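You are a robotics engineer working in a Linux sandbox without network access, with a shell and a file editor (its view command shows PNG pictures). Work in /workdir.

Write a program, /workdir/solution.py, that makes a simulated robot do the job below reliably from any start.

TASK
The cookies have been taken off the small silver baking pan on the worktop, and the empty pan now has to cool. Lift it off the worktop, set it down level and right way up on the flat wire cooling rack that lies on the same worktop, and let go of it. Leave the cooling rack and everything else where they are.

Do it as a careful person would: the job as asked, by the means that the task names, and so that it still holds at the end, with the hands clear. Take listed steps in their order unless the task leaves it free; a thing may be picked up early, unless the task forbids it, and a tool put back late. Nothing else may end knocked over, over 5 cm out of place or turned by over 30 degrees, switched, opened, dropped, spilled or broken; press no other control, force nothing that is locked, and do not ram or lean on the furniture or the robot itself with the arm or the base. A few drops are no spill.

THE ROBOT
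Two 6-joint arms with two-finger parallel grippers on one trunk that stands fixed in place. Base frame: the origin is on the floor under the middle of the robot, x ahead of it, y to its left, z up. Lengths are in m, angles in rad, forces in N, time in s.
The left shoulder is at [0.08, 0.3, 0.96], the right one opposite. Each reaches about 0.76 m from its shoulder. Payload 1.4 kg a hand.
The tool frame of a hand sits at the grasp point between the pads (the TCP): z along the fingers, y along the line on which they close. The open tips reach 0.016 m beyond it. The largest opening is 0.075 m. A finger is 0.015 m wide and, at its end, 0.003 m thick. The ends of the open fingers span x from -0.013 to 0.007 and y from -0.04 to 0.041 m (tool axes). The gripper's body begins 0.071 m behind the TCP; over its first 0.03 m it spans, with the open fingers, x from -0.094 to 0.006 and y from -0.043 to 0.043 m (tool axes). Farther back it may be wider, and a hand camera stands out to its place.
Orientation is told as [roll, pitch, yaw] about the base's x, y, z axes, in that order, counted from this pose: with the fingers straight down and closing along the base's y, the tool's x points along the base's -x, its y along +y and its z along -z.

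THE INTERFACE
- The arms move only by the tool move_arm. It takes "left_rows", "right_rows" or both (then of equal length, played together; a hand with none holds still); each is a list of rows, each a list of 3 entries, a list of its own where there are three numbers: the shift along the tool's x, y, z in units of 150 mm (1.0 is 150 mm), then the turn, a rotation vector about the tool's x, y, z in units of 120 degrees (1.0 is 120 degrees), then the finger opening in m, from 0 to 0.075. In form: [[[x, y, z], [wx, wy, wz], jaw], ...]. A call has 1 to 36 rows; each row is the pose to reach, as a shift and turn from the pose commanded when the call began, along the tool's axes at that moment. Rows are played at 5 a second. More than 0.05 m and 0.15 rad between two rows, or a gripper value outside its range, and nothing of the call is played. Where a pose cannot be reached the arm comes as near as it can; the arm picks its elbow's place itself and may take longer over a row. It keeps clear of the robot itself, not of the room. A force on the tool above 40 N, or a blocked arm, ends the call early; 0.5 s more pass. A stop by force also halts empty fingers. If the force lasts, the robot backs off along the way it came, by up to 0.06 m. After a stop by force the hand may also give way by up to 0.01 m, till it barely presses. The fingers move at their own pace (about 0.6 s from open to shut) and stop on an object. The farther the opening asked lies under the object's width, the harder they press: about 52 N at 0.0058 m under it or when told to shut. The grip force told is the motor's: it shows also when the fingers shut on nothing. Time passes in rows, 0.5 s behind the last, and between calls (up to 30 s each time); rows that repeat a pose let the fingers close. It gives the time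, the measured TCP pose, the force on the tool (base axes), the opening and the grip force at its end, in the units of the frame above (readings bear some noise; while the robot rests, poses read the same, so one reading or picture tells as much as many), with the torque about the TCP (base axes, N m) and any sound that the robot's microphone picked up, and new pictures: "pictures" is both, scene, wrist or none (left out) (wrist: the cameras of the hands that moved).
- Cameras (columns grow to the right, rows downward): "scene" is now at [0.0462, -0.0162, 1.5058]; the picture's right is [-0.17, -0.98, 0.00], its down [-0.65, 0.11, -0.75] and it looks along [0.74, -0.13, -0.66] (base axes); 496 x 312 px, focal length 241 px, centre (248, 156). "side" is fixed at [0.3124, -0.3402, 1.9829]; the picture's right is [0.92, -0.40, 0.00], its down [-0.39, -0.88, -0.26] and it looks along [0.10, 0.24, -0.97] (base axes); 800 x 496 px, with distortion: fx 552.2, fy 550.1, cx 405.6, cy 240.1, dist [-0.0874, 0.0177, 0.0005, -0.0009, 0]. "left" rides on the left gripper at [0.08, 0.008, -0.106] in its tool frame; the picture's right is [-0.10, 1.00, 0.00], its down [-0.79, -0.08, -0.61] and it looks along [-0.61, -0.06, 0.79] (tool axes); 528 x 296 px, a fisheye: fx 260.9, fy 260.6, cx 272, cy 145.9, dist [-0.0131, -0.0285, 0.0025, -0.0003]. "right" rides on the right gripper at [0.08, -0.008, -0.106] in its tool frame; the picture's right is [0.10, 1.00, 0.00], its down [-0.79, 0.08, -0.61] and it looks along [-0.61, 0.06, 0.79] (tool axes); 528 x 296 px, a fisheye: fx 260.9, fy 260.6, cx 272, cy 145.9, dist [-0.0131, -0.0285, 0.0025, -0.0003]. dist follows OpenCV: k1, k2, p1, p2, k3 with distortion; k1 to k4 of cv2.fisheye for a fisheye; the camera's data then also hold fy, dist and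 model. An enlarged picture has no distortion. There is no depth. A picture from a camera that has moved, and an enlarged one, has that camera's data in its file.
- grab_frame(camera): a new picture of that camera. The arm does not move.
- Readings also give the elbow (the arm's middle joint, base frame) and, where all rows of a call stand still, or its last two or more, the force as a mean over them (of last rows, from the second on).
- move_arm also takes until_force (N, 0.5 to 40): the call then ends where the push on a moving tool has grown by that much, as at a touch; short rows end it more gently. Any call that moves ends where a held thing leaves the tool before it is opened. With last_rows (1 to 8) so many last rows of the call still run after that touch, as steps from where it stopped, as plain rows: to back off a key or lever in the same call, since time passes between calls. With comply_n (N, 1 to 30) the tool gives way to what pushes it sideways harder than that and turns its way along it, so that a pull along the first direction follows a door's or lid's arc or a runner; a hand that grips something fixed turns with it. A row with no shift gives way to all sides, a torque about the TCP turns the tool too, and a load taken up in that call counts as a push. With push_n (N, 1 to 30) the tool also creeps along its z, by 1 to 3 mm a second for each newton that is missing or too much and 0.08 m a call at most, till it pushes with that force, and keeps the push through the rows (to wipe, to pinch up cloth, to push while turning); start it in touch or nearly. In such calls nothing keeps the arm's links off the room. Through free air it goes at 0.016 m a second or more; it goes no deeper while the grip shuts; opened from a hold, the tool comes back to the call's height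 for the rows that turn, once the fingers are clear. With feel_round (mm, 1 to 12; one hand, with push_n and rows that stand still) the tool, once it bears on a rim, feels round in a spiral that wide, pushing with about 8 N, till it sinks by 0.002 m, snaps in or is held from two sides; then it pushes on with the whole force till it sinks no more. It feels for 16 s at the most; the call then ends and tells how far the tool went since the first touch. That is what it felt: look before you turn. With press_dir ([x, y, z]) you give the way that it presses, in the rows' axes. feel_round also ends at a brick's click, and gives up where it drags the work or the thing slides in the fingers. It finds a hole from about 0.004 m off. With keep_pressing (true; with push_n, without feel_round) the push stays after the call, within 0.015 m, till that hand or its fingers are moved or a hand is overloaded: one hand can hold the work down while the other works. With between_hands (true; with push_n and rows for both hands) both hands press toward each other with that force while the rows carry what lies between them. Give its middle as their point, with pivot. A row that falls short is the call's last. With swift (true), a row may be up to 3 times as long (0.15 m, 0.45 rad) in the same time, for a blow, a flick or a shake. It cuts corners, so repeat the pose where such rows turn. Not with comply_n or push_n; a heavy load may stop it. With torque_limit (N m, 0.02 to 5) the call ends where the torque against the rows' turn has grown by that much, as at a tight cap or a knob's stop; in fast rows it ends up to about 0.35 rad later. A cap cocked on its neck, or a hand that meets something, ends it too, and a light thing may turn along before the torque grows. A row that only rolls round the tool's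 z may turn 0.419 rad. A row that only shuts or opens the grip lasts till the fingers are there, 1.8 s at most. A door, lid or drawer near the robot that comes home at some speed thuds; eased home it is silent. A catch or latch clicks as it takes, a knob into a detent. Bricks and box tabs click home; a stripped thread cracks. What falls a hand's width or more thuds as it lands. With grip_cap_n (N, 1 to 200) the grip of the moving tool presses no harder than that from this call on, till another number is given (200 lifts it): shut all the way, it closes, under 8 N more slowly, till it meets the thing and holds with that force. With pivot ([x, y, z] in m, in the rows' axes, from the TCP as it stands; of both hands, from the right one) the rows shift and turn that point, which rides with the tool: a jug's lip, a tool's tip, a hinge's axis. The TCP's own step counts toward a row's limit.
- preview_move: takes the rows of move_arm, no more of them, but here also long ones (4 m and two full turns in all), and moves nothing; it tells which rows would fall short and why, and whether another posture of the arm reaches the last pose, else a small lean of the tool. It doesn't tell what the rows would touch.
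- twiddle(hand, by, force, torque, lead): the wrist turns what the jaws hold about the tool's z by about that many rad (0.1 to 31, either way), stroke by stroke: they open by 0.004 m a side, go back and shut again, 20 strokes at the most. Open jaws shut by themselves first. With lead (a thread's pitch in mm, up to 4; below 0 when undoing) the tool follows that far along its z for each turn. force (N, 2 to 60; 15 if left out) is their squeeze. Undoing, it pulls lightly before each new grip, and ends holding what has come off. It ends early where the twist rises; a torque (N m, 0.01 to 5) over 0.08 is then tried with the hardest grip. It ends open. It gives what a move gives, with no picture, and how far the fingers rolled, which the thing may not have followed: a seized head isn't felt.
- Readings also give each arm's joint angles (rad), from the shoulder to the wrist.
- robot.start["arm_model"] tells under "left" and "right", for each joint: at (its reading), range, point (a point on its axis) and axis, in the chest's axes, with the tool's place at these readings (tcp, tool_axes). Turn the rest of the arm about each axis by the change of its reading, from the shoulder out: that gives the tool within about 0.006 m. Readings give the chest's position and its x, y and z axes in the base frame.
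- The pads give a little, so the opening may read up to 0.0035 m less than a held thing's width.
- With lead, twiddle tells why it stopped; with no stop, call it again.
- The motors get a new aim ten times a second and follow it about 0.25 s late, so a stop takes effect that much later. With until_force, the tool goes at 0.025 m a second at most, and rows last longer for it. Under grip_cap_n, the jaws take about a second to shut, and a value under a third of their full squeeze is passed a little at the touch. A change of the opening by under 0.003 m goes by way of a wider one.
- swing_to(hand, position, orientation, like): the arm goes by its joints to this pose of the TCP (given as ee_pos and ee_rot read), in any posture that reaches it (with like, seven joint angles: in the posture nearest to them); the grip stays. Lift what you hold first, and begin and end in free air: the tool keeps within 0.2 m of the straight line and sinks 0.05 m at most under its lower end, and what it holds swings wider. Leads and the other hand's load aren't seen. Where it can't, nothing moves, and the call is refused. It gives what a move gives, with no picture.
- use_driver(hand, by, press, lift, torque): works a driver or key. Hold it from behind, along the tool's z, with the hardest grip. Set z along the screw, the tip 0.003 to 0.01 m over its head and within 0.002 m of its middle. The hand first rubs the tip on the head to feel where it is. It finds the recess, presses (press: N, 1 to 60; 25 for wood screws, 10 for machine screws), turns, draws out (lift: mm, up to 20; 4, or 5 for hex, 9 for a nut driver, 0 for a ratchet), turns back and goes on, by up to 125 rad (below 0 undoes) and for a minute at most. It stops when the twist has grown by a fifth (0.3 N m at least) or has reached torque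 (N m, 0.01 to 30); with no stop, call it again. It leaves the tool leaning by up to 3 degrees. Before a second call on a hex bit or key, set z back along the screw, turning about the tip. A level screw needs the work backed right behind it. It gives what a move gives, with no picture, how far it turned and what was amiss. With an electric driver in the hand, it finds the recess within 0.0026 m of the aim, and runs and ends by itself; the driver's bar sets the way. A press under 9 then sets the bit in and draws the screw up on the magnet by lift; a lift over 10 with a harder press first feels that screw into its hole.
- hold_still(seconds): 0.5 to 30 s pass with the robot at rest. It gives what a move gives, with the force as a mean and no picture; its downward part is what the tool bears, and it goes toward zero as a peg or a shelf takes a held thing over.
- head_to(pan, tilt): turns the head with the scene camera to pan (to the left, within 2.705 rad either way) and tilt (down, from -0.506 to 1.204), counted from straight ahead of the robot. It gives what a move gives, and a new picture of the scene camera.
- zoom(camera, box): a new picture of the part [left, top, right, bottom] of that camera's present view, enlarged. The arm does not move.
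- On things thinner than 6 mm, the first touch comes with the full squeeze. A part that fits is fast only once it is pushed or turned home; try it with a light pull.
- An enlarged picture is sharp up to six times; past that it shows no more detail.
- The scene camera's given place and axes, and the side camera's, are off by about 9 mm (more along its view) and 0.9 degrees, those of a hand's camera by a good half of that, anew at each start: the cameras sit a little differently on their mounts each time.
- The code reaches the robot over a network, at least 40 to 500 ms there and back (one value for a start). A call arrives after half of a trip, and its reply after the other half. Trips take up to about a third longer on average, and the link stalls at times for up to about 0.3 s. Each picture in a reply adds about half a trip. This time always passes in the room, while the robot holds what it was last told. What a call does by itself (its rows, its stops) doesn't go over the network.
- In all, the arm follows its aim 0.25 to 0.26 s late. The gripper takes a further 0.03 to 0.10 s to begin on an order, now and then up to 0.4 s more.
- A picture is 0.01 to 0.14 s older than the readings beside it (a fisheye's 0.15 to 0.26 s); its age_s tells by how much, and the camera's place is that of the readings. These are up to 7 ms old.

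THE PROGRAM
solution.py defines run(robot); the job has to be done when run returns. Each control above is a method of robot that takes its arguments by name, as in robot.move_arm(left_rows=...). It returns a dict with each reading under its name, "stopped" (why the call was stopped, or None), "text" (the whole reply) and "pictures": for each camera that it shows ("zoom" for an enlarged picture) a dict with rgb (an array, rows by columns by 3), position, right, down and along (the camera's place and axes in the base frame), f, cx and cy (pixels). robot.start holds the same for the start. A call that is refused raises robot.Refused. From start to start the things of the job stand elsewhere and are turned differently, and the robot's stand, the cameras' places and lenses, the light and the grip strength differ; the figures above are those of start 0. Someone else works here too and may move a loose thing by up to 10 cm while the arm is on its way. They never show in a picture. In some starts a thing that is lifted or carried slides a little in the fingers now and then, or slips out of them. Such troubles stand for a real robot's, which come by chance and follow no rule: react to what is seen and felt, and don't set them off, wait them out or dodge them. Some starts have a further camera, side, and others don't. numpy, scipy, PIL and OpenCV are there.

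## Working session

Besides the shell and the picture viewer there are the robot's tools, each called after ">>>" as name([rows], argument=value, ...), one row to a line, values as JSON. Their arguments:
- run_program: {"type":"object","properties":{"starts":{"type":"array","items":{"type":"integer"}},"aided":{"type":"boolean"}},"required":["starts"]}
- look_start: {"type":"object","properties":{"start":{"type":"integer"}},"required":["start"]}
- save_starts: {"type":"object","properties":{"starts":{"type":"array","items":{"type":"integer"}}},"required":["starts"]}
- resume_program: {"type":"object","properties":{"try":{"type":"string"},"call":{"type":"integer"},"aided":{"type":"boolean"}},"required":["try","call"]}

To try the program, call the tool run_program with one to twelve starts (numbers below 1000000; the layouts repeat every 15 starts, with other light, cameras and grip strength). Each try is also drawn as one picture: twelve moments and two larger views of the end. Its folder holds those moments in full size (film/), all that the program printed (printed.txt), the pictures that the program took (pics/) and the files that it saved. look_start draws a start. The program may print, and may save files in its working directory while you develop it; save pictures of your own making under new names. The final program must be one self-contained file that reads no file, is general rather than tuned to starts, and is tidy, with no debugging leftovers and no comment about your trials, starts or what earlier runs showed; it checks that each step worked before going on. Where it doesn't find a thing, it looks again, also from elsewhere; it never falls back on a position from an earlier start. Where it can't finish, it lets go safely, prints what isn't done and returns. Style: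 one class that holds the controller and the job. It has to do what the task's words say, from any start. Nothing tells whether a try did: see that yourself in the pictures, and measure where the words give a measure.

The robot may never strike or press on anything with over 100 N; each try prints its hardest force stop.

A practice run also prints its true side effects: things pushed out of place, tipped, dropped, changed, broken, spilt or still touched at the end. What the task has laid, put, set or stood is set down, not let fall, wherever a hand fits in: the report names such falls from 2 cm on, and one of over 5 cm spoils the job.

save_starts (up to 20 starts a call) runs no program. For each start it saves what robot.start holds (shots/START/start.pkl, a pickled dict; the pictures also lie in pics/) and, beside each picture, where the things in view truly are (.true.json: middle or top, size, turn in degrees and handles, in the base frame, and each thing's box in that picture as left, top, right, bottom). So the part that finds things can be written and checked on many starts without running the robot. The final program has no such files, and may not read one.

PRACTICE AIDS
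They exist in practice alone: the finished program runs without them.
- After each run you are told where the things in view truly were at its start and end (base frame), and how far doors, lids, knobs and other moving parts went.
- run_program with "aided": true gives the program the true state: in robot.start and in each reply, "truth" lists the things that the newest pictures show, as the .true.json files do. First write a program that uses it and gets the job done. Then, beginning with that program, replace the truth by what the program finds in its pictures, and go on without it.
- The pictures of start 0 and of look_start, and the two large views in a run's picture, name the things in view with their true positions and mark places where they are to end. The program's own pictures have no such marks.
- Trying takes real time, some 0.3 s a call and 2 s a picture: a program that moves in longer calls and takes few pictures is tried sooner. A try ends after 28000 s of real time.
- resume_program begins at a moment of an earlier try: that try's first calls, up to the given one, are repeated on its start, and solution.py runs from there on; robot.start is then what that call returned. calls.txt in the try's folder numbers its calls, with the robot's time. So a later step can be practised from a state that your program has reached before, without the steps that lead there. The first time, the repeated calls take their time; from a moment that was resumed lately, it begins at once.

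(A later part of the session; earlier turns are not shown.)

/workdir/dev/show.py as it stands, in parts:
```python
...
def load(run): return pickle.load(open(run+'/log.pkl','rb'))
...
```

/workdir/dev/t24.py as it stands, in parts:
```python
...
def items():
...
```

>>> run_program(starts=[2012,2013,2014,2015,2016,2017,2018,2019,2020,2021,2022,2023])

```text
start 2012: the program ran to its end; ended at 117 s after 74 calls; force stops 0; side effects: none; picture: runs/029_start2012/film.png
truly, at the start (base frame, m): small baking pan middle [0.655, -0.119, 0.922], turned -166.0 degrees; cooling rack top [0.599, 0.165, 0.928], turned 1.0 degrees; cooling rack middle [0.599, 0.165, 0.919], turned 1.0 degrees; dish cloth middle [0.602, 0.508, 0.911], its own corners [[0.433, 0.667, 0.911], [0.444, 0.362, 0.912], [0.752, 0.361, 0.911], [0.741, 0.665, 0.911]], 100% lying open; top supply cupboard drawer middle [0.663, 0.378, 0.787], slid to 0.0 (shut 0.0, open 0.475); mini oven door middle [0.667, -0.451, 1.053], turned to -0.0 degrees (shut 0.0, open 88.0); second supply cupboard drawer middle [0.663, 0.378, 0.641], slid to 0.0 (shut 0.0, open 0.475); left supply cupboard cupboard door middle [0.465, -0.118, 0.515], turned to 0.0 degrees (shut 0.0, open 94.0)
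truly, at the end (base frame, m): small baking pan middle [0.606, 0.167, 0.94], turned -176.0 degrees; cooling rack top [0.599, 0.165, 0.928], turned 2.0 degrees; dish cloth middle [0.602, 0.508, 0.911], its own corners [[0.433, 0.667, 0.911], [0.444, 0.362, 0.912], [0.752, 0.361, 0.911], [0.741, 0.665, 0.911]], 100% lying open; mini oven door middle [0.667, -0.451, 1.053], turned to -0.0 degrees (shut 0.0, open 88.0)
truly, parts that move: top supply cupboard drawer slides from 0 (shut) to 475 (open) mm: 0 at the start, 0 to 0 on the way, 0 at the end; mini oven door turns from 0 (shut) to 88 (open) degrees: -0 at the start, -0 to -0 on the way, -0 at the end; second supply cupboard drawer slides from 0 (shut) to 475 (open) mm: 0 at the start, 0 to 0 on the way, 0 at the end; left supply cupboard cupboard door turns from 0 (shut) to 94 (open) degrees: 0 at the start, 0 to 0 on the way, 0 at the end
Starting afresh: the pan is not where it was.
Done: the pan lies level on the cooling rack and the hands are clear.

start 2013: the program ran to its end; ended at 151 s after 109 calls; force stops 0; side effects: none; picture: runs/029_start2013/film.png
truly, at the start (base frame, m): small baking pan middle [0.543, -0.168, 0.922], turned 64.0 degrees; cooling rack top [0.59, 0.143, 0.928], turned 0.0 degrees; cooling rack middle [0.59, 0.143, 0.919], turned 0.0 degrees; mini oven door middle [0.667, -0.351, 1.053], turned to -0.0 degrees (shut 0.0, open 88.0); top supply cupboard drawer middle [0.663, 0.478, 0.787], slid to 0.0 (shut 0.0, open 0.475); right supply cupboard cupboard door middle [0.465, -0.425, 0.515], turned to 0.0 degrees (shut 0.0, open 94.0); dish cloth middle [0.602, 0.608, 0.911], its own corners [[0.433, 0.767, 0.911], [0.444, 0.462, 0.912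], [0.752, 0.461, 0.911], [0.741, 0.765, 0.911]], 100% lying open
truly, at the end (base frame, m): small baking pan middle [0.57, 0.145, 0.94], turned 9.0 degrees; cooling rack top [0.591, 0.143, 0.928], turned 0.0 degrees; dish cloth middle [0.602, 0.608, 0.911], its own corners [[0.433, 0.767, 0.911], [0.444, 0.462, 0.912], [0.752, 0.461, 0.911], [0.741, 0.765, 0.911]], 100% lying open; mini oven timer dial middle [0.653, -0.572, 1.004], turned to -0.0 degrees (shut 0.0, open 270.0); mini oven door middle [0.667, -0.351, 1.053], turned to -0.0 degrees (shut 0.0, open 88.0); mini oven temperature dial middle [0.653, -0.572, 1.102], turned to -0.0 degrees (shut 0.0, open 270.0)
truly, parts that move: mini oven door turns from 0 (shut) to 88 (open) degrees: -0 at the start, -0 to -0 on the way, -0 at the end; top supply cupboard drawer slides from 0 (shut) to 475 (open) mm: 0 at the start, 0 to 0 on the way, 0 at the end; right supply cupboard cupboard door turns from 0 (shut) to 94 (open) degrees: 0 at the start, 0 to 0 on the way, 0 at the end; mini oven timer dial turns from 0 (shut) to 270 (open) degrees: -0 at the start, -0 to -0 on the way, -0 at the end; mini oven temperature dial turns from 0 (shut) to 270 (open) degrees: -0 at the start, -0 to -0 on the way, -0 at the end; left supply cupboard cupboard door turns from 0 (shut) to 94 (open) degrees: 0 at the start, 0 to 0 on the way, 0 at the end; second supply cupboard drawer slides from 0 (shut) to 475 (open) mm: 0 at the start, 0 to 0 on the way, 0 at the end
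Done: the pan lies level on the cooling rack and the hands are clear.

start 2014: the program ran to its end; ended at 108 s after 55 calls; force stops 0; side effects: none; picture: runs/029_start2014/film.png
truly, at the start (base frame, m): small baking pan middle [0.519, -0.227, 0.922], turned 81.0 degrees; cooling rack top [0.554, 0.163, 0.928], turned -108.0 degrees; cooling rack middle [0.554, 0.163, 0.919], turned -108.0 degrees; top supply cupboard drawer middle [0.663, 0.428, 0.787], slid to 0.0 (shut 0.0, open 0.475); dish cloth middle [0.602, 0.558, 0.911], its own corners [[0.433, 0.717, 0.911], [0.444, 0.412, 0.912], [0.752, 0.411, 0.911], [0.741, 0.715, 0.911]], 100% lying open; mini oven door middle [0.667, -0.401, 1.053], turned to -0.0 degrees (shut 0.0, open 88.0); right supply cupboard cupboard door middle [0.465, -0.475, 0.515], turned to 0.0 degrees (shut 0.0, open 94.0)
truly, at the end (base frame, m): small baking pan middle [0.546, 0.137, 0.94], turned 80.0 degrees; cooling rack top [0.554, 0.163, 0.928], turned -108.0 degrees; dish cloth middle [0.602, 0.558, 0.911], its own corners [[0.433, 0.717, 0.911], [0.444, 0.412, 0.912], [0.752, 0.411, 0.911], [0.741, 0.715, 0.911]], 100% lying open; cooling rack middle [0.554, 0.163, 0.919], turned -108.0 degrees; mini oven door middle [0.667, -0.401, 1.053], turned to -0.0 degrees (shut 0.0, open 88.0); mini oven timer dial middle [0.653, -0.622, 1.004], turned to -0.0 degrees (shut 0.0, open 270.0); mini oven temperature dial middle [0.653, -0.622, 1.102], turned to -0.0 degrees (shut 0.0, open 270.0)
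truly, parts that move: top supply cupboard drawer slides from 0 (shut) to 475 (open) mm: 0 at the start, 0 to 0 on the way, 0 at the end; mini oven door turns from 0 (shut) to 88 (open) degrees: -0 at the start, -0 to -0 on the way, -0 at the end; right supply cupboard cupboard door turns from 0 (shut) to 94 (open) degrees: 0 at the start, 0 to 0 on the way, 0 at the end; mini oven timer dial turns from 0 (shut) to 270 (open) degrees: -0 at the start, -0 to -0 on the way, -0 at the end; mini oven temperature dial turns from 0 (shut) to 270 (open) degrees: -0 at the start, -0 to -0 on the way, -0 at the end; left supply cupboard cupboard door turns from 0 (shut) to 94 (open) degrees: 0 at the start, 0 to 0 on the way, 0 at the end
Done: the pan lies level on the cooling rack and the hands are clear.

start 2015: the program ran to its end; ended at 144 s after 85 calls; force stops 0; side effects: none; picture: runs/029_start2015/film.png
truly, at the start (base frame, m): small baking pan middle [0.53, -0.298, 0.922], turned 89.0 degrees; cooling rack top [0.591, 0.107, 0.928], turned -90.0 degrees; cooling rack middle [0.591, 0.107, 0.919], turned -90.0 degrees; dish cloth middle [0.602, 0.508, 0.911], its own corners [[0.433, 0.667, 0.911], [0.444, 0.362, 0.912], [0.752, 0.361, 0.911], [0.741, 0.665, 0.911]], 100% lying open; top supply cupboard drawer middle [0.663, 0.378, 0.787], slid to 0.0 (shut 0.0, open 0.475); mini oven door middle [0.667, -0.451, 1.053], turned to -0.0 degrees (shut 0.0, open 88.0); second supply cupboard drawer middle [0.663, 0.378, 0.641], slid to 0.0 (shut 0.0, open 0.475); left supply cupboard cupboard door middle [0.465, -0.118, 0.515], turned to 0.0 degrees (shut 0.0, open 94.0)
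truly, at the end (base frame, m): small baking pan middle [0.602, 0.073, 0.94], turned 91.0 degrees; cooling rack top [0.591, 0.107, 0.928], turned -90.0 degrees; dish cloth middle [0.602, 0.508, 0.911], its own corners [[0.433, 0.667, 0.911], [0.444, 0.362, 0.912], [0.752, 0.361, 0.911], [0.741, 0.665, 0.911]], 100% lying open; mini oven door middle [0.667, -0.451, 1.053], turned to -0.0 degrees (shut 0.0, open 88.0)
truly, parts that move: top supply cupboard drawer slides from 0 (shut) to 475 (open) mm: 0 at the start, 0 to 0 on the way, 0 at the end; mini oven door turns from 0 (shut) to 88 (open) degrees: -0 at the start, -0 to -0 on the way, -0 at the end; second supply cupboard drawer slides from 0 (shut) to 475 (open) mm: 0 at the start, 0 to 0 on the way, 0 at the end; left supply cupboard cupboard door turns from 0 (shut) to 94 (open) degrees: 0 at the start, 0 to 0 on the way, 0 at the end; mini oven timer dial turns from 0 (shut) to 270 (open) degrees: -0 at the start, -0 to -0 on the way, -0 at the end; mini oven temperature dial turns from 0 (shut) to 270 (open) degrees: -0 at the start, -0 to -0 on the way, -0 at the end; right supply cupboard cupboard door turns from 0 (shut) to 94 (open) degrees: 0 at the start, 0 to 0 on the way, 0 at the end
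Starting afresh: the pan has been moved.
Done: the pan lies level on the cooling rack and the hands are clear.

start 2016: the program ran to its end; ended at 75 s after 53 calls; force stops 0; side effects: none; picture: runs/029_start2016/film.png
truly, at the start (base frame, m): small baking pan middle [0.532, -0.114, 0.922], turned 163.0 degrees; cooling rack top [0.56, 0.214, 0.928], turned -2.0 degrees; dish cloth middle [0.602, 0.558, 0.911], its own corners [[0.433, 0.717, 0.911], [0.444, 0.412, 0.912], [0.752, 0.411, 0.911], [0.741, 0.715, 0.911]], 100% lying open; mini oven door middle [0.667, -0.401, 1.053], turned to -0.0 degrees (shut 0.0, open 88.0); cooling rack middle [0.56, 0.214, 0.919], turned -2.0 degrees; right supply cupboard cupboard door middle [0.465, -0.475, 0.515], turned to 0.0 degrees (shut 0.0, open 94.0)
truly, at the end (base frame, m): small baking pan middle [0.567, 0.205, 0.94], turned 178.0 degrees; cooling rack top [0.56, 0.214, 0.928], turned -2.0 degrees; dish cloth middle [0.602, 0.558, 0.911], its own corners [[0.433, 0.717, 0.911], [0.444, 0.412, 0.912], [0.752, 0.411, 0.911], [0.741, 0.715, 0.911]], 100% lying open; cooling rack middle [0.56, 0.214, 0.919], turned -2.0 degrees; mini oven door middle [0.667, -0.401, 1.053], turned to -0.0 degrees (shut 0.0, open 88.0); mini oven timer dial middle [0.653, -0.622, 1.004], turned to -0.0 degrees (shut 0.0, open 270.0); mini oven temperature dial middle [0.653, -0.622, 1.102], turned to -0.0 degrees (shut 0.0, open 270.0)
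truly, parts that move: mini oven door turns from 0 (shut) to 88 (open) degrees: -0 at the start, -0 to -0 on the way, -0 at the end; right supply cupboard cupboard door turns from 0 (shut) to 94 (open) degrees: 0 at the start, 0 to 0 on the way, 0 at the end; mini oven timer dial turns from 0 (shut) to 270 (open) degrees: -0 at the start, -0 to -0 on the way, -0 at the end; mini oven temperature dial turns from 0 (shut) to 270 (open) degrees: -0 at the start, -0 to -0 on the way, -0 at the end; left supply cupboard cupboard door turns from 0 (shut) to 94 (open) degrees: 0 at the start, 0 to 0 on the way, 0 at the end; top supply cupboard drawer slides from 0 (shut) to 475 (open) mm: 0 at the start, 0 to 0 on the way, 0 at the end; second supply cupboard drawer slides from 0 (shut) to 475 (open) mm: 0 at the start, 0 to 0 on the way, 0 at the end
Done: the pan lies level on the cooling rack and the hands are clear.

start 2017: the program ran to its end; ended at 173 s after 116 calls; force stops 0; side effects: none; picture: runs/029_start2017/film.png
truly, at the start (base frame, m): small baking pan middle [0.534, -0.229, 0.922], turned -91.0 degrees; cooling rack top [0.575, 0.061, 0.928], turned -2.0 degrees; dish cloth middle [0.602, 0.458, 0.911], its own corners [[0.433, 0.617, 0.911], [0.444, 0.312, 0.912], [0.752, 0.311, 0.911], [0.741, 0.615, 0.911]], 100% lying open; cooling rack middle [0.575, 0.061, 0.919], turned -2.0 degrees; top supply cupboard drawer middle [0.663, 0.328, 0.787], slid to 0.0 (shut 0.0, open 0.475); left supply cupboard cupboard door middle [0.465, -0.168, 0.515], turned to 0.0 degrees (shut 0.0, open 94.0); second supply cupboard drawer middle [0.663, 0.328, 0.641], slid to 0.0 (shut 0.0, open 0.475); mini oven door middle [0.667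, -0.501, 1.053], turned to -0.0 degrees (shut 0.0, open 88.0)
truly, at the end (base frame, m): small baking pan middle [0.581, 0.055, 0.94], turned -10.0 degrees; cooling rack top [0.576, 0.06, 0.928], turned -2.0 degrees; dish cloth middle [0.602, 0.458, 0.911], its own corners [[0.433, 0.617, 0.911], [0.444, 0.312, 0.912], [0.752, 0.311, 0.911], [0.741, 0.615, 0.911]], 100% lying open; mini oven door middle [0.667, -0.501, 1.053], turned to -0.0 degrees (shut 0.0, open 88.0)
truly, parts that move: top supply cupboard drawer slides from 0 (shut) to 475 (open) mm: 0 at the start, 0 to 0 on the way, 0 at the end; left supply cupboard cupboard door turns from 0 (shut) to 94 (open) degrees: 0 at the start, 0 to 0 on the way, 0 at the end; second supply cupboard drawer slides from 0 (shut) to 475 (open) mm: 0 at the start, 0 to 0 on the way, 0 at the end; mini oven door turns from 0 (shut) to 88 (open) degrees: -0 at the start, -0 to -0 on the way, -0 at the end
Starting afresh: the pan is not where it was.
Done: the pan lies level on the cooling rack and the hands are clear.

start 2018: the program ran to its end; ended at 193 s after 124 calls; force stops 0; side effects: none; picture: runs/029_start2018/film.png
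truly, at the start (base frame, m): small baking pan middle [0.565, -0.095, 0.922], turned 82.0 degrees; cooling rack top [0.59, 0.238, 0.928], turned 0.0 degrees; cooling rack middle [0.59, 0.238, 0.919], turned 0.0 degrees; mini oven door middle [0.667, -0.351, 1.053], turned to -0.0 degrees (shut 0.0, open 88.0); top supply cupboard drawer middle [0.663, 0.478, 0.787], slid to 0.0 (shut 0.0, open 0.475); right supply cupboard cupboard door middle [0.465, -0.425, 0.515], turned to 0.0 degrees (shut 0.0, open 94.0); dish cloth middle [0.602, 0.608, 0.911], its own corners [[0.433, 0.767, 0.911], [0.444, 0.462, 0.912], [0.752, 0.461, 0.911], [0.741, 0.765, 0.911]], 100% lying open
truly, at the end (base frame, m): small baking pan middle [0.596, 0.23, 0.94], turned 179.0 degrees; cooling rack top [0.59, 0.237, 0.928], turned 0.0 degrees; dish cloth middle [0.602, 0.608, 0.911], its own corners [[0.433, 0.767, 0.911], [0.444, 0.462, 0.912], [0.752, 0.461, 0.911], [0.741, 0.765, 0.911]], 100% lying open; cooling rack middle [0.59, 0.237, 0.919], turned 0.0 degrees; mini oven timer dial middle [0.653, -0.572, 1.004], turned to -0.0 degrees (shut 0.0, open 270.0); mini oven door middle [0.667, -0.351, 1.053], turned to -0.0 degrees (shut 0.0, open 88.0); mini oven temperature dial middle [0.653, -0.572, 1.102], turned to -0.0 degrees (shut 0.0, open 270.0)
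truly, parts that move: mini oven door turns from 0 (shut) to 88 (open) degrees: -0 at the start, -0 to -0 on the way, -0 at the end; top supply cupboard drawer slides from 0 (shut) to 475 (open) mm: 0 at the start, 0 to 0 on the way, 0 at the end; right supply cupboard cupboard door turns from 0 (shut) to 94 (open) degrees: 0 at the start, 0 to 0 on the way, 0 at the end; mini oven timer dial turns from 0 (shut) to 270 (open) degrees: -0 at the start, -0 to -0 on the way, -0 at the end; mini oven temperature dial turns from 0 (shut) to 270 (open) degrees: -0 at the start, -0 to -0 on the way, -0 at the end; left supply cupboard cupboard door turns from 0 (shut) to 94 (open) degrees: 0 at the start, 0 to 0 on the way, 0 at the end; second supply cupboard drawer slides from 0 (shut) to 475 (open) mm: 0 at the start, 0 to 0 on the way, 0 at the end
Starting afresh: the pan has been moved.
Done: the pan lies level on the cooling rack and the hands are clear.

start 2019: the program ran to its end; ended at 272 s after 198 calls; force stops 0; side effects: none; picture: runs/029_start2019/film.png
truly, at the start (base frame, m): small baking pan middle [0.53, -0.221, 0.922], turned -92.0 degrees; cooling rack top [0.555, 0.184, 0.928], turned 90.0 degrees; cooling rack middle [0.555, 0.184, 0.919], turned 90.0 degrees; top supply cupboard drawer middle [0.663, 0.428, 0.787], slid to 0.0 (shut 0.0, open 0.475); dish cloth middle [0.602, 0.558, 0.911], its own corners [[0.433, 0.717, 0.911], [0.444, 0.412, 0.912], [0.752, 0.411, 0.911], [0.741, 0.715, 0.911]], 100% lying open; mini oven door middle [0.667, -0.401, 1.053], turned to -0.0 degrees (shut 0.0, open 88.0); right supply cupboard cupboard door middle [0.465, -0.475, 0.515], turned to 0.0 degrees (shut 0.0, open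 94.0); second supply cupboard drawer middle [0.663, 0.428, 0.641], slid to 0.0 (shut 0.0, open 0.475)
truly, at the end (base frame, m): small baking pan middle [0.553, 0.182, 0.94], turned -90.0 degrees; cooling rack top [0.552, 0.184, 0.928], turned 90.0 degrees; dish cloth middle [0.602, 0.558, 0.911], its own corners [[0.433, 0.717, 0.911], [0.444, 0.412, 0.912], [0.752, 0.411, 0.911], [0.741, 0.715, 0.911]], 100% lying open; cooling rack middle [0.552, 0.184, 0.919], turned 90.0 degrees; mini oven door middle [0.667, -0.401, 1.053], turned to -0.0 degrees (shut 0.0, open 88.0); mini oven timer dial middle [0.653, -0.622, 1.004], turned to -0.0 degrees (shut 0.0, open 270.0); mini oven temperature dial middle [0.653, -0.622, 1.102], turned to -0.0 degrees (shut 0.0, open 270.0)
truly, parts that move: top supply cupboard drawer slides from 0 (shut) to 475 (open) mm: 0 at the start, 0 to 0 on the way, 0 at the end; mini oven door turns from 0 (shut) to 88 (open) degrees: -0 at the start, -0 to -0 on the way, -0 at the end; right supply cupboard cupboard door turns from 0 (shut) to 94 (open) degrees: 0 at the start, 0 to 0 on the way, 0 at the end; second supply cupboard drawer slides from 0 (shut) to 475 (open) mm: 0 at the start, 0 to 0 on the way, 0 at the end; mini oven timer dial turns from 0 (shut) to 270 (open) degrees: -0 at the start, -0 to -0 on the way, -0 at the end; mini oven temperature dial turns from 0 (shut) to 270 (open) degrees: -0 at the start, -0 to -0 on the way, -0 at the end; left supply cupboard cupboard door turns from 0 (shut) to 94 (open) degrees: 0 at the start, 0 to 0 on the way, 0 at the end
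Starting afresh: the pan has been moved.
Starting afresh: the pan has been moved.
Starting afresh: the pan is sliding in the fingers.
Done: the pan lies level on the cooling rack and the hands are clear.

start 2020: the program ran to its end; ended at 184 s after 121 calls; force stops 0; side effects: none; picture: runs/029_start2020/film.png
truly, at the start (base frame, m): small baking pan middle [0.532, -0.213, 0.922], turned -93.0 degrees; cooling rack top [0.59, 0.102, 0.928], turned 0.0 degrees; cooling rack middle [0.59, 0.102, 0.919], turned 0.0 degrees; dish cloth middle [0.602, 0.508, 0.911], its own corners [[0.433, 0.667, 0.911], [0.444, 0.362, 0.912], [0.752, 0.361, 0.911], [0.741, 0.665, 0.911]], 100% lying open; top supply cupboard drawer middle [0.663, 0.378, 0.787], slid to 0.0 (shut 0.0, open 0.475); mini oven door middle [0.667, -0.451, 1.053], turned to -0.0 degrees (shut 0.0, open 88.0); second supply cupboard drawer middle [0.663, 0.378, 0.641], slid to 0.0 (shut 0.0, open 0.475); left supply cupboard cupboard door middle [0.465, -0.118, 0.515], turned to 0.0 degrees (shut 0.0, open 94.0)
truly, at the end (base frame, m): small baking pan middle [0.601, 0.097, 0.94], turned -6.0 degrees; cooling rack top [0.59, 0.101, 0.928], turned 0.0 degrees; dish cloth middle [0.602, 0.508, 0.911], its own corners [[0.433, 0.667, 0.911], [0.444, 0.362, 0.912], [0.752, 0.361, 0.911], [0.741, 0.665, 0.911]], 100% lying open; mini oven door middle [0.667, -0.451, 1.053], turned to -0.0 degrees (shut 0.0, open 88.0)
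truly, parts that move: top supply cupboard drawer slides from 0 (shut) to 475 (open) mm: 0 at the start, 0 to 0 on the way, 0 at the end; mini oven door turns from 0 (shut) to 88 (open) degrees: -0 at the start, -0 to -0 on the way, -0 at the end; second supply cupboard drawer slides from 0 (shut) to 475 (open) mm: 0 at the start, 0 to 0 on the way, 0 at the end; left supply cupboard cupboard door turns from 0 (shut) to 94 (open) degrees: 0 at the start, 0 to 0 on the way, 0 at the end; mini oven timer dial turns from 0 (shut) to 270 (open) degrees: -0 at the start, -0 to -0 on the way, -0 at the end
Starting afresh: the pan is not where it was.
Done: the pan lies level on the cooling rack and the hands are clear.

start 2021: the program ran to its end; ended at 106 s after 55 calls; force stops 0; side effects: none; picture: runs/029_start2021/film.png
truly, at the start (base frame, m): small baking pan middle [0.504, -0.248, 0.922], turned -90.0 degrees; cooling rack top [0.552, 0.147, 0.928], turned 71.0 degrees; cooling rack middle [0.552, 0.147, 0.919], turned 71.0 degrees; mini oven door middle [0.667, -0.351, 1.053], turned to -0.0 degrees (shut 0.0, open 88.0); top supply cupboard drawer middle [0.663, 0.478, 0.787], slid to 0.0 (shut 0.0, open 0.475); right supply cupboard cupboard door middle [0.465, -0.425, 0.515], turned to 0.0 degrees (shut 0.0, open 94.0); dish cloth middle [0.602, 0.608, 0.911], its own corners [[0.433, 0.767, 0.911], [0.444, 0.462, 0.912], [0.752, 0.461, 0.911], [0.741, 0.765, 0.911]], 100% lying open
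truly, at the end (base frame, m): small baking pan middle [0.548, 0.114, 0.94], turned -105.0 degrees; cooling rack top [0.552, 0.147, 0.928], turned 71.0 degrees; dish cloth middle [0.602, 0.608, 0.911], its own corners [[0.433, 0.767, 0.911], [0.444, 0.462, 0.912], [0.752, 0.461, 0.911], [0.741, 0.765, 0.911]], 100% lying open; mini oven timer dial middle [0.653, -0.572, 1.004], turned to -0.0 degrees (shut 0.0, open 270.0); mini oven door middle [0.667, -0.351, 1.053], turned to -0.0 degrees (shut 0.0, open 88.0); mini oven temperature dial middle [0.653, -0.572, 1.102], turned to -0.0 degrees (shut 0.0, open 270.0); cooling rack middle [0.552, 0.147, 0.919], turned 71.0 degrees
truly, parts that move: mini oven door turns from 0 (shut) to 88 (open) degrees: -0 at the start, -0 to -0 on the way, -0 at the end; top supply cupboard drawer slides from 0 (shut) to 475 (open) mm: 0 at the start, 0 to 0 on the way, 0 at the end; right supply cupboard cupboard door turns from 0 (shut) to 94 (open) degrees: 0 at the start, 0 to 0 on the way, 0 at the end; mini oven timer dial turns from 0 (shut) to 270 (open) degrees: -0 at the start, -0 to -0 on the way, -0 at the end; mini oven temperature dial turns from 0 (shut) to 270 (open) degrees: -0 at the start, -0 to -0 on the way, -0 at the end
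Done: the pan lies level on the cooling rack and the hands are clear.

start 2022: the program ran to its end; ended at 195 s after 147 calls; force stops 0; side effects: none; picture: runs/029_start2022/film.png
truly, at the start (base frame, m): small baking pan middle [0.654, -0.121, 0.922], turned 18.0 degrees; cooling rack top [0.59, 0.196, 0.928], turned 0.0 degrees; cooling rack middle [0.59, 0.196, 0.919], turned 0.0 degrees; top supply cupboard drawer middle [0.663, 0.428, 0.787], slid to 0.0 (shut 0.0, open 0.475); dish cloth middle [0.602, 0.558, 0.911], its own corners [[0.433, 0.717, 0.911], [0.444, 0.412, 0.912], [0.752, 0.411, 0.911], [0.741, 0.715, 0.911]], 100% lying open; mini oven door middle [0.667, -0.401, 1.053], turned to -0.0 degrees (shut 0.0, open 88.0); right supply cupboard cupboard door middle [0.465, -0.475, 0.515], turned to 0.0 degrees (shut 0.0, open 94.0); second supply cupboard drawer middle [0.663, 0.428, 0.641], slid to 0.0 (shut 0.0, open 0.475)
truly, at the end (base frame, m): small baking pan middle [0.575, 0.204, 0.94], turned 3.0 degrees; cooling rack top [0.59, 0.196, 0.928], turned 0.0 degrees; dish cloth middle [0.602, 0.558, 0.911], its own corners [[0.433, 0.717, 0.911], [0.444, 0.412, 0.912], [0.752, 0.411, 0.911], [0.741, 0.715, 0.911]], 100% lying open; cooling rack middle [0.59, 0.196, 0.919], turned 0.0 degrees; top supply cupboard drawer middle [0.663, 0.428, 0.787], slid to 0.0 (shut 0.0, open 0.475); jam jug middle [0.88, 0.366, 0.982], turned 110.0 degrees; second supply cupboard drawer middle [0.663, 0.428, 0.641], slid to 0.0 (shut 0.0, open 0.475)
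truly, parts that move: top supply cupboard drawer slides from 0 (shut) to 475 (open) mm: 0 at the start, 0 to 0 on the way, 0 at the end; mini oven door turns from 0 (shut) to 88 (open) degrees: -0 at the start, -0 to -0 on the way, -0 at the end; right supply cupboard cupboard door turns from 0 (shut) to 94 (open) degrees: 0 at the start, 0 to 0 on the way, 0 at the end; second supply cupboard drawer slides from 0 (shut) to 475 (open) mm: 0 at the start, 0 to 0 on the way, 0 at the end; mini oven timer dial turns from 0 (shut) to 270 (open) degrees: -0 at the start, -0 to -0 on the way, -0 at the end; mini oven temperature dial turns from 0 (shut) to 270 (open) degrees: -0 at the start, -0 to -0 on the way, -0 at the end; left supply cupboard cupboard door turns from 0 (shut) to 94 (open) degrees: 0 at the start, 0 to 0 on the way, 0 at the end
Starting afresh: the hand does not line up with the rim.
Not done: the pan has not been set down on the cooling rack as asked (the pan was not found).

start 2023: the program ran to its end; ended at 297 s after 202 calls; force stops 0; side effects: none; picture: runs/029_start2023/film.png
truly, at the start (base frame, m): small baking pan middle [0.549, -0.145, 0.922], turned 80.0 degrees; cooling rack top [0.59, 0.163, 0.928], turned 0.0 degrees; cooling rack middle [0.59, 0.163, 0.919], turned 0.0 degrees; top supply cupboard drawer middle [0.663, 0.428, 0.787], slid to 0.0 (shut 0.0, open 0.475); dish cloth middle [0.602, 0.558, 0.911], its own corners [[0.433, 0.717, 0.911], [0.444, 0.412, 0.912], [0.752, 0.411, 0.911], [0.741, 0.715, 0.911]], 100% lying open; mini oven door middle [0.667, -0.401, 1.053], turned to -0.0 degrees (shut 0.0, open 88.0); right supply cupboard cupboard door middle [0.465, -0.475, 0.515],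 turned to 0.0 degrees (shut 0.0, open 94.0); second supply cupboard drawer middle [0.663, 0.428, 0.641], slid to 0.0 (shut 0.0, open 0.475)
truly, at the end (base frame, m): small baking pan middle [0.609, 0.161, 0.94], turned 179.0 degrees; cooling rack top [0.59, 0.163, 0.928], turned 0.0 degrees; dish cloth middle [0.602, 0.558, 0.911], its own corners [[0.433, 0.717, 0.911], [0.444, 0.412, 0.912], [0.752, 0.411, 0.911], [0.741, 0.715, 0.911]], 100% lying open; mini oven door middle [0.667, -0.401, 1.053], turned to -0.0 degrees (shut 0.0, open 88.0); mini oven timer dial middle [0.653, -0.622, 1.004], turned to -0.0 degrees (shut 0.0, open 270.0); mini oven temperature dial middle [0.653, -0.622, 1.102], turned to -0.0 degrees (shut 0.0, open 270.0)
truly, parts that move: top supply cupboard drawer slides from 0 (shut) to 475 (open) mm: 0 at the start, 0 to 0 on the way, 0 at the end; mini oven door turns from 0 (shut) to 88 (open) degrees: -0 at the start, -0 to -0 on the way, -0 at the end; right supply cupboard cupboard door turns from 0 (shut) to 94 (open) degrees: 0 at the start, 0 to 0 on the way, 0 at the end; second supply cupboard drawer slides from 0 (shut) to 475 (open) mm: 0 at the start, 0 to 0 on the way, 0 at the end; mini oven timer dial turns from 0 (shut) to 270 (open) degrees: -0 at the start, -0 to -0 on the way, -0 at the end; mini oven temperature dial turns from 0 (shut) to 270 (open) degrees: -0 at the start, -0 to -0 on the way, -0 at the end; left supply cupboard cupboard door turns from 0 (shut) to 94 (open) degrees: 0 at the start, 0 to 0 on the way, 0 at the end
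Starting afresh: the pan is sliding in the fingers.
Starting afresh: the pan is sliding in the fingers.
Done: the pan lies level on the cooling rack and the hands are clear.
```

View /workdir/runs/029_start2022/film.png

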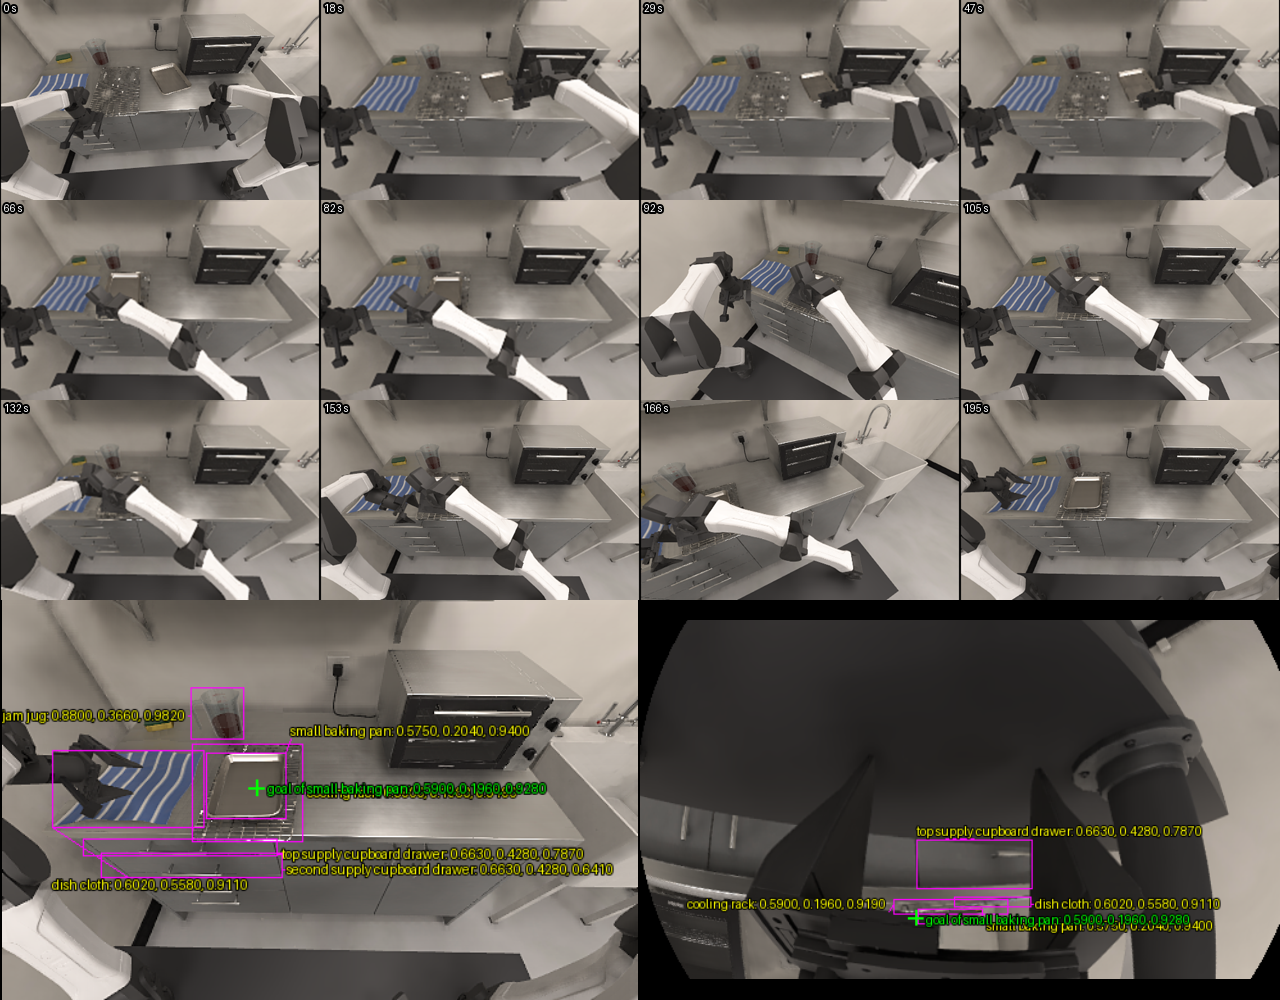

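```bash
cd /workdir; cut -c1-150 runs/029_start2022/calls.txt | tail -75; ls runs/029_start2022/pics | grep png | tail -60 | tr '\n' ' '
```

```text
73 103.5 s zoom
74 105.4 s head_to
75 105.7 s zoom
76 106.0 s zoom
77 106.3 s zoom
78 107.6 s zoom
79 108.2 s zoom
80 108.8 s zoom
81 113.2 s move_arm
82 113.5 s zoom
83 113.8 s zoom
84 114.7 s zoom
85 119.1 s move_arm
86 124.6 s move_arm
87 126.0 s move_arm
88 127.1 s move_arm
89 128.2 s move_arm
90 130.7 s move_arm
91 131.9 s move_arm
92 133.0 s move_arm
93 134.1 s move_arm
94 135.1 s move_arm
95 136.2 s move_arm
96 137.2 s move_arm
97 138.4 s move_arm
98 139.5 s move_arm
99 140.5 s move_arm
100 141.6 s move_arm
101 142.6 s move_arm
102 144.3 s move_arm
103 146.4 s move_arm
104 149.3 s move_arm
105 151.0 s move_arm
106 151.9 s move_arm
107 153.1 s head_to
108 153.4 s zoom
109 153.7 s zoom
110 154.0 s zoom
111 155.4 s zoom
112 156.0 s zoom
113 156.7 s zoom
114 159.5 s head_to
115 159.8 s zoom
116 160.1 s zoom
117 160.3 s zoom
118 161.8 s zoom
119 162.4 s zoom
120 163.0 s zoom
121 164.5 s zoom
122 166.5 s head_to
123 166.8 s zoom
124 167.1 s zoom
125 167.3 s zoom
126 168.7 s zoom
127 169.3 s zoom
128 169.9 s zoom
129 171.9 s head_to
130 172.2 s zoom
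131 172.5 s zoom
132 172.8 s zoom
133 174.2 s zoom
134 174.9 s zoom
135 175.6 s zoom
136 177.6 s move_arm
137 177.8 s zoom
138 178.1 s zoom
139 179.3 s zoom
140 179.9 s zoom
141 185.9 s move_arm
142 189.0 s move_arm
143 189.3 s zoom
144 189.6 s zoom
145 190.6 s zoom
146 191.2 s zoom
147 195.1 s move_arm
094_zoom.png 095_left.png 097_zoom.png 098_zoom.png 099_zoom.png 101_left.png 103_left.png 104_left.png 105_left.png 106_left.png 107_left.png 109_left.png 110_left.png 111_left.png 112_left.png 113_left.png 114_left.png 115_left.png 117_left.png 118_left.png 119_left.png 126_scene.png 127_zoom.png 128_zoom.png 129_zoom.png 130_zoom.png 131_zoom.png 132_zoom.png 133_scene.png 134_zoom.png 135_zoom.png 136_zoom.png 137_zoom.png 138_zoom.png 139_zoom.png 140_zoom.png 141_scene.png 142_zoom.png 143_zoom.png 144_zoom.png 145_zoom.png 146_zoom.png 147_zoom.png 148_scene.png 149_zoom.png 150_zoom.png 151_zoom.png 152_zoom.png 153_zoom.png 154_zoom.png 155_left.png 156_zoom.png 157_zoom.png 158_zoom.png 159_zoom.png 162_right.png 163_zoom.png 164_zoom.png 165_zoom.png 166_zoom.png 
```

```bash
cd /workdir && cat dev/main.py dev/wrap.py > solution.py; sed -n 38,60p runs/029_start2022/calls.txt | cut -c1-200; python - <<'E'
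import json,glob
for f in sorted(glob.glob('/workdir/runs/029_start2022/pics/*_right.json'))[-6:]+sorted(glob.glob('/workdir/runs/029_start2022/pics/*_left.json'))[-4:]:
    j=json.load(open(f)); print(f[-15:],j['position'],j['along'])
E
```

```text
38 66.3 s move_arm
39 66.9 s zoom
40 68.7 s move_arm
41 70.2 s move_arm
42 71.3 s move_arm
43 72.2 s move_arm
44 73.3 s move_arm
45 74.5 s hold_still
46 74.7 s grab_frame
47 76.7 s move_arm
48 78.2 s move_arm
49 80.1 s move_arm
50 82.4 s move_arm
51 84.2 s move_arm
52 85.4 s head_to
53 85.7 s zoom
54 86.0 s zoom
55 86.3 s zoom
56 87.9 s zoom
57 88.6 s zoom
58 89.2 s zoom
59 92.1 s head_to
60 92.4 s zoom
/045_right.json [0.4416, 0.018, 1.0217] [0.1334, 0.8997, -0.4156]
/046_right.json [0.4314, 0.0581, 1.0208] [0.1779, 0.8928, -0.4138]
/047_right.json [0.4192, 0.0923, 1.0261] [0.207, 0.8915, -0.403]
/050_right.json [0.4209, 0.0942, 1.004] [0.2041, 0.8758, -0.4374]
/057_right.json [0.4215, 0.0925, 1.003] [0.2045, 0.8784, -0.4319]
/162_right.json [0.0627, -0.002, 1.1373] [0.4635, 0.7715, -0.4359]
s/117_left.json [0.4582, 0.3379, 1.0385] [0.2242, -0.9281, -0.2972]
s/118_left.json [0.4583, 0.3378, 1.0386] [0.2242, -0.9281, -0.297]
s/119_left.json [0.4584, 0.3378, 1.0387] [0.2243, -0.9282, -0.2968]
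s/155_left.json [0.3563, 0.4894, 0.9848] [0.1455, -0.9891, -0.0203]
```

>>> run_program(starts=[2022], aided=true)

```text
start 2022: the program ran to its end; ended at 145 s after 89 calls; force stops 0; side effects: none; picture: runs/030_start2022/film.png
truly, at the start (base frame, m): small baking pan middle [0.654, -0.121, 0.922], turned 18.0 degrees; cooling rack top [0.59, 0.196, 0.928], turned 0.0 degrees; cooling rack middle [0.59, 0.196, 0.919], turned 0.0 degrees; top supply cupboard drawer middle [0.663, 0.428, 0.787], slid to 0.0 (shut 0.0, open 0.475); dish cloth middle [0.602, 0.558, 0.911], its own corners [[0.433, 0.717, 0.911], [0.444, 0.412, 0.912], [0.752, 0.411, 0.911], [0.741, 0.715, 0.911]], 100% lying open; mini oven door middle [0.667, -0.401, 1.053], turned to -0.0 degrees (shut 0.0, open 88.0); right supply cupboard cupboard door middle [0.465, -0.475, 0.515], turned to 0.0 degrees (shut 0.0, open 94.0); second supply cupboard drawer middle [0.663, 0.428, 0.641], slid to 0.0 (shut 0.0, open 0.475)
truly, at the end (base frame, m): small baking pan middle [0.597, 0.189, 0.94], turned -3.0 degrees; cooling rack top [0.59, 0.196, 0.928], turned 0.0 degrees; dish cloth middle [0.602, 0.558, 0.911], its own corners [[0.433, 0.717, 0.911], [0.444, 0.412, 0.912], [0.752, 0.411, 0.911], [0.741, 0.715, 0.911]], 100% lying open; mini oven door middle [0.667, -0.401, 1.053], turned to -0.0 degrees (shut 0.0, open 88.0); cooling rack middle [0.59, 0.196, 0.919], turned 0.0 degrees; mini oven timer dial middle [0.653, -0.622, 1.004], turned to -0.0 degrees (shut 0.0, open 270.0); mini oven temperature dial middle [0.653, -0.622, 1.102], turned to -0.0 degrees (shut 0.0, open 270.0)
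truly, parts that move: top supply cupboard drawer slides from 0 (shut) to 475 (open) mm: 0 at the start, 0 to 0 on the way, 0 at the end; mini oven door turns from 0 (shut) to 88 (open) degrees: -0 at the start, -0 to -0 on the way, -0 at the end; right supply cupboard cupboard door turns from 0 (shut) to 94 (open) degrees: 0 at the start, 0 to 0 on the way, 0 at the end; second supply cupboard drawer slides from 0 (shut) to 475 (open) mm: 0 at the start, 0 to 0 on the way, 0 at the end; mini oven timer dial turns from 0 (shut) to 270 (open) degrees: -0 at the start, -0 to -0 on the way, -0 at the end; mini oven temperature dial turns from 0 (shut) to 270 (open) degrees: -0 at the start, -0 to -0 on the way, -0 at the end; left supply cupboard cupboard door turns from 0 (shut) to 94 (open) degrees: 0 at the start, 0 to 0 on the way, 0 at the end
Starting afresh: the pan has slipped out of the fingers.
Done: the pan lies level on the cooling rack and the hands are clear.
```

```bash
cd /workdir && python dev/brief.py 030; cp dev/main.py solution.py; cat >> solution.py <<'E'


def run(robot):
    import pickle
    s = robot.start
    print(list(s.keys()))
    print({k: v for k, v in s.items() if k not in ('pictures', 'text', 'arm_model', 'truth')})
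    print(s['text'])
    pickle.dump({k: v for k, v in s.items()}, open('s.pkl', 'wb'))
E
```

```text
runs/030_start2022
   27 survey pan [ 651. -120.  924.] rel [  65. -317.] 18 tilt 0.3 q 0.61 0.47 | 0.51 0.44 room -312
   grip right short lean 23
   wrist q min 0.42 0.25 0.17 | held a 38..43 bk -7..-3 al 5 gf 54 looks 8 | carry foot 35..41 tilt<=2; last foot 41
   264 survey pan [642.  34. 937.] rel [  52. -165.] 6 tilt 7.5 q 0.58 0.52 | 0.54 0.48 room -inf
   grip left short lean 15
   wrist q min 0.46 0.30 0.20 | held a 38..43 bk -14..-9 al 4 gf 54 looks 13 | carry foot 31..40 tilt<=2; last foot 18
   675 survey pan [600. 192. 942.] rel [ 8. -6.] 176 tilt 1.1 q 0.55 0.49 | 0.54 0.47 room 19
```

>>> resume_program(try="runs/029_start2022", call=50)

```text
start 2022: the program ran to its end; ended at 82 s after 0 calls; force stops 0; side effects: none; picture: runs/031_start2022/film.png
truly, at the start (base frame, m): small baking pan middle [0.654, -0.121, 0.922], turned 18.0 degrees; cooling rack top [0.59, 0.196, 0.928], turned 0.0 degrees; cooling rack middle [0.59, 0.196, 0.919], turned 0.0 degrees; top supply cupboard drawer middle [0.663, 0.428, 0.787], slid to 0.0 (shut 0.0, open 0.475); dish cloth middle [0.602, 0.558, 0.911], its own corners [[0.433, 0.717, 0.911], [0.444, 0.412, 0.912], [0.752, 0.411, 0.911], [0.741, 0.715, 0.911]], 100% lying open; mini oven door middle [0.667, -0.401, 1.053], turned to -0.0 degrees (shut 0.0, open 88.0); right supply cupboard cupboard door middle [0.465, -0.475, 0.515], turned to 0.0 degrees (shut 0.0, open 94.0); second supply cupboard drawer middle [0.663, 0.428, 0.641], slid to 0.0 (shut 0.0, open 0.475)
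truly, at the end (base frame, m): small baking pan middle [0.575, 0.204, 0.94], turned 3.0 degrees; cooling rack top [0.59, 0.196, 0.928], turned 0.0 degrees; cooling rack middle [0.59, 0.196, 0.919], turned 0.0 degrees; dish cloth middle [0.602, 0.558, 0.911], its own corners [[0.433, 0.717, 0.911], [0.444, 0.412, 0.912], [0.752, 0.411, 0.911], [0.741, 0.715, 0.911]], 100% lying open; top supply cupboard drawer middle [0.663, 0.428, 0.787], slid to 0.0 (shut 0.0, open 0.475)
truly, parts that move: top supply cupboard drawer slides from 0 (shut) to 475 (open) mm: 0 at the start, 0 to 0 on the way, 0 at the end; mini oven door turns from 0 (shut) to 88 (open) degrees: -0 at the start, -0 to -0 on the way, -0 at the end; right supply cupboard cupboard door turns from 0 (shut) to 94 (open) degrees: 0 at the start, 0 to 0 on the way, 0 at the end; second supply cupboard drawer slides from 0 (shut) to 475 (open) mm: 0 at the start, 0 to 0 on the way, 0 at the end; mini oven timer dial turns from 0 (shut) to 270 (open) degrees: -0 at the start, -0 to -0 on the way, -0 at the end; mini oven temperature dial turns from 0 (shut) to 270 (open) degrees: -0 at the start, -0 to -0 on the way, -0 at the end; left supply cupboard cupboard door turns from 0 (shut) to 94 (open) degrees: 0 at the start, 0 to 0 on the way, 0 at the end
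['stopped', 'text', 'time_s', 'left_ee_pos', 'left_ee_rot', 'left_force', 'left_moment', 'left_finger_gap', 'left_grip_force', 'left_joint angles', 'left_elbow', 'right_ee_pos', 'right_ee_rot', 'right_force', 'right_moment', 'right_finger_gap', 'right_grip_force', 'right_joint angles', 'right_elbow', "right joints allow a turn about the tool's z of", 'chest position', 'chest axes', 'head pan, tilt', 'pictures', 'arm_model']
{'stopped': None, 'time_s': 82.4, 'left_ee_pos': [0.2495, 0.4494, 1.0178], 'left_ee_rot': [0.0, -0.401, 0.649], 'left_force': [0.8, -0.1, -0.1], 'left_moment': [0.03, -0.05, 0.02], 'left_finger_gap': 0.075, 'left_grip_force': 0.1, 'left_joint angles': [-0.668, -0.309, 0.0, 1.941, 1.108, 1.564, -0.017], 'left_elbow': [0.0129, 0.2631, 1.212], 'right_ee_pos': [0.394, 0.2026, 1.0174], 'right_ee_rot': [-0.735, -0.298, 1.898], 'right_force': [0.8, 0.4, -2.5], 'right_moment': [0.05, 0.03, 0.07], 'right_finger_gap': 0.0501, 'right_grip_force': 0.1, 'right_joint angles': [1.124, 1.066, 0.0, 0.265, 1.089, 1.904, -0.785], 'right_elbow': [0.1689, -0.073, 1.0871], "right joints allow a turn about the tool's z of": [0.0, -0.175], 'chest position': [0.0001, -0.0001, 0.9598], 'chest axes': [[1.0, 0.0, 0.0], [0.0, 1.0, 0.0], [0.0, 0.0, 1.0]], 'head pan, tilt': [0.0, 0.85]}
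time_s: 82.4
left_ee_pos: [0.2495, 0.4494, 1.0178]
left_ee_rot: [0.0, -0.401, 0.649]
left_force: [0.8, -0.1, -0.1]
left_moment: [0.03, -0.05, 0.02]
left_finger_gap: 0.075
left_grip_force: 0.1
left_joint angles: [-0.668, -0.309, 0.0, 1.941, 1.108, 1.564, -0.017]
left_elbow: [0.0129, 0.2631, 1.212]
right_ee_pos: [0.394, 0.2026, 1.0174]
right_ee_rot: [-0.735, -0.298, 1.898]
right_force: [0.8, 0.4, -2.5]
right_moment: [0.05, 0.03, 0.07]
right_finger_gap: 0.0501
right_grip_force: 0.1
right_joint angles: [1.124, 1.066, 0.0, 0.265, 1.089, 1.904, -0.785]
right_elbow: [0.1689, -0.073, 1.0871]
right joints allow a turn about the tool's z of: [0.0, -0.175]
chest position: [0.0001, -0.0001, 0.9598]
chest axes: [[1.0, 0.0, 0.0], [0.0, 1.0, 0.0], [0.0, 0.0, 1.0]]
head pan, tilt: [0.0, 0.85]
```

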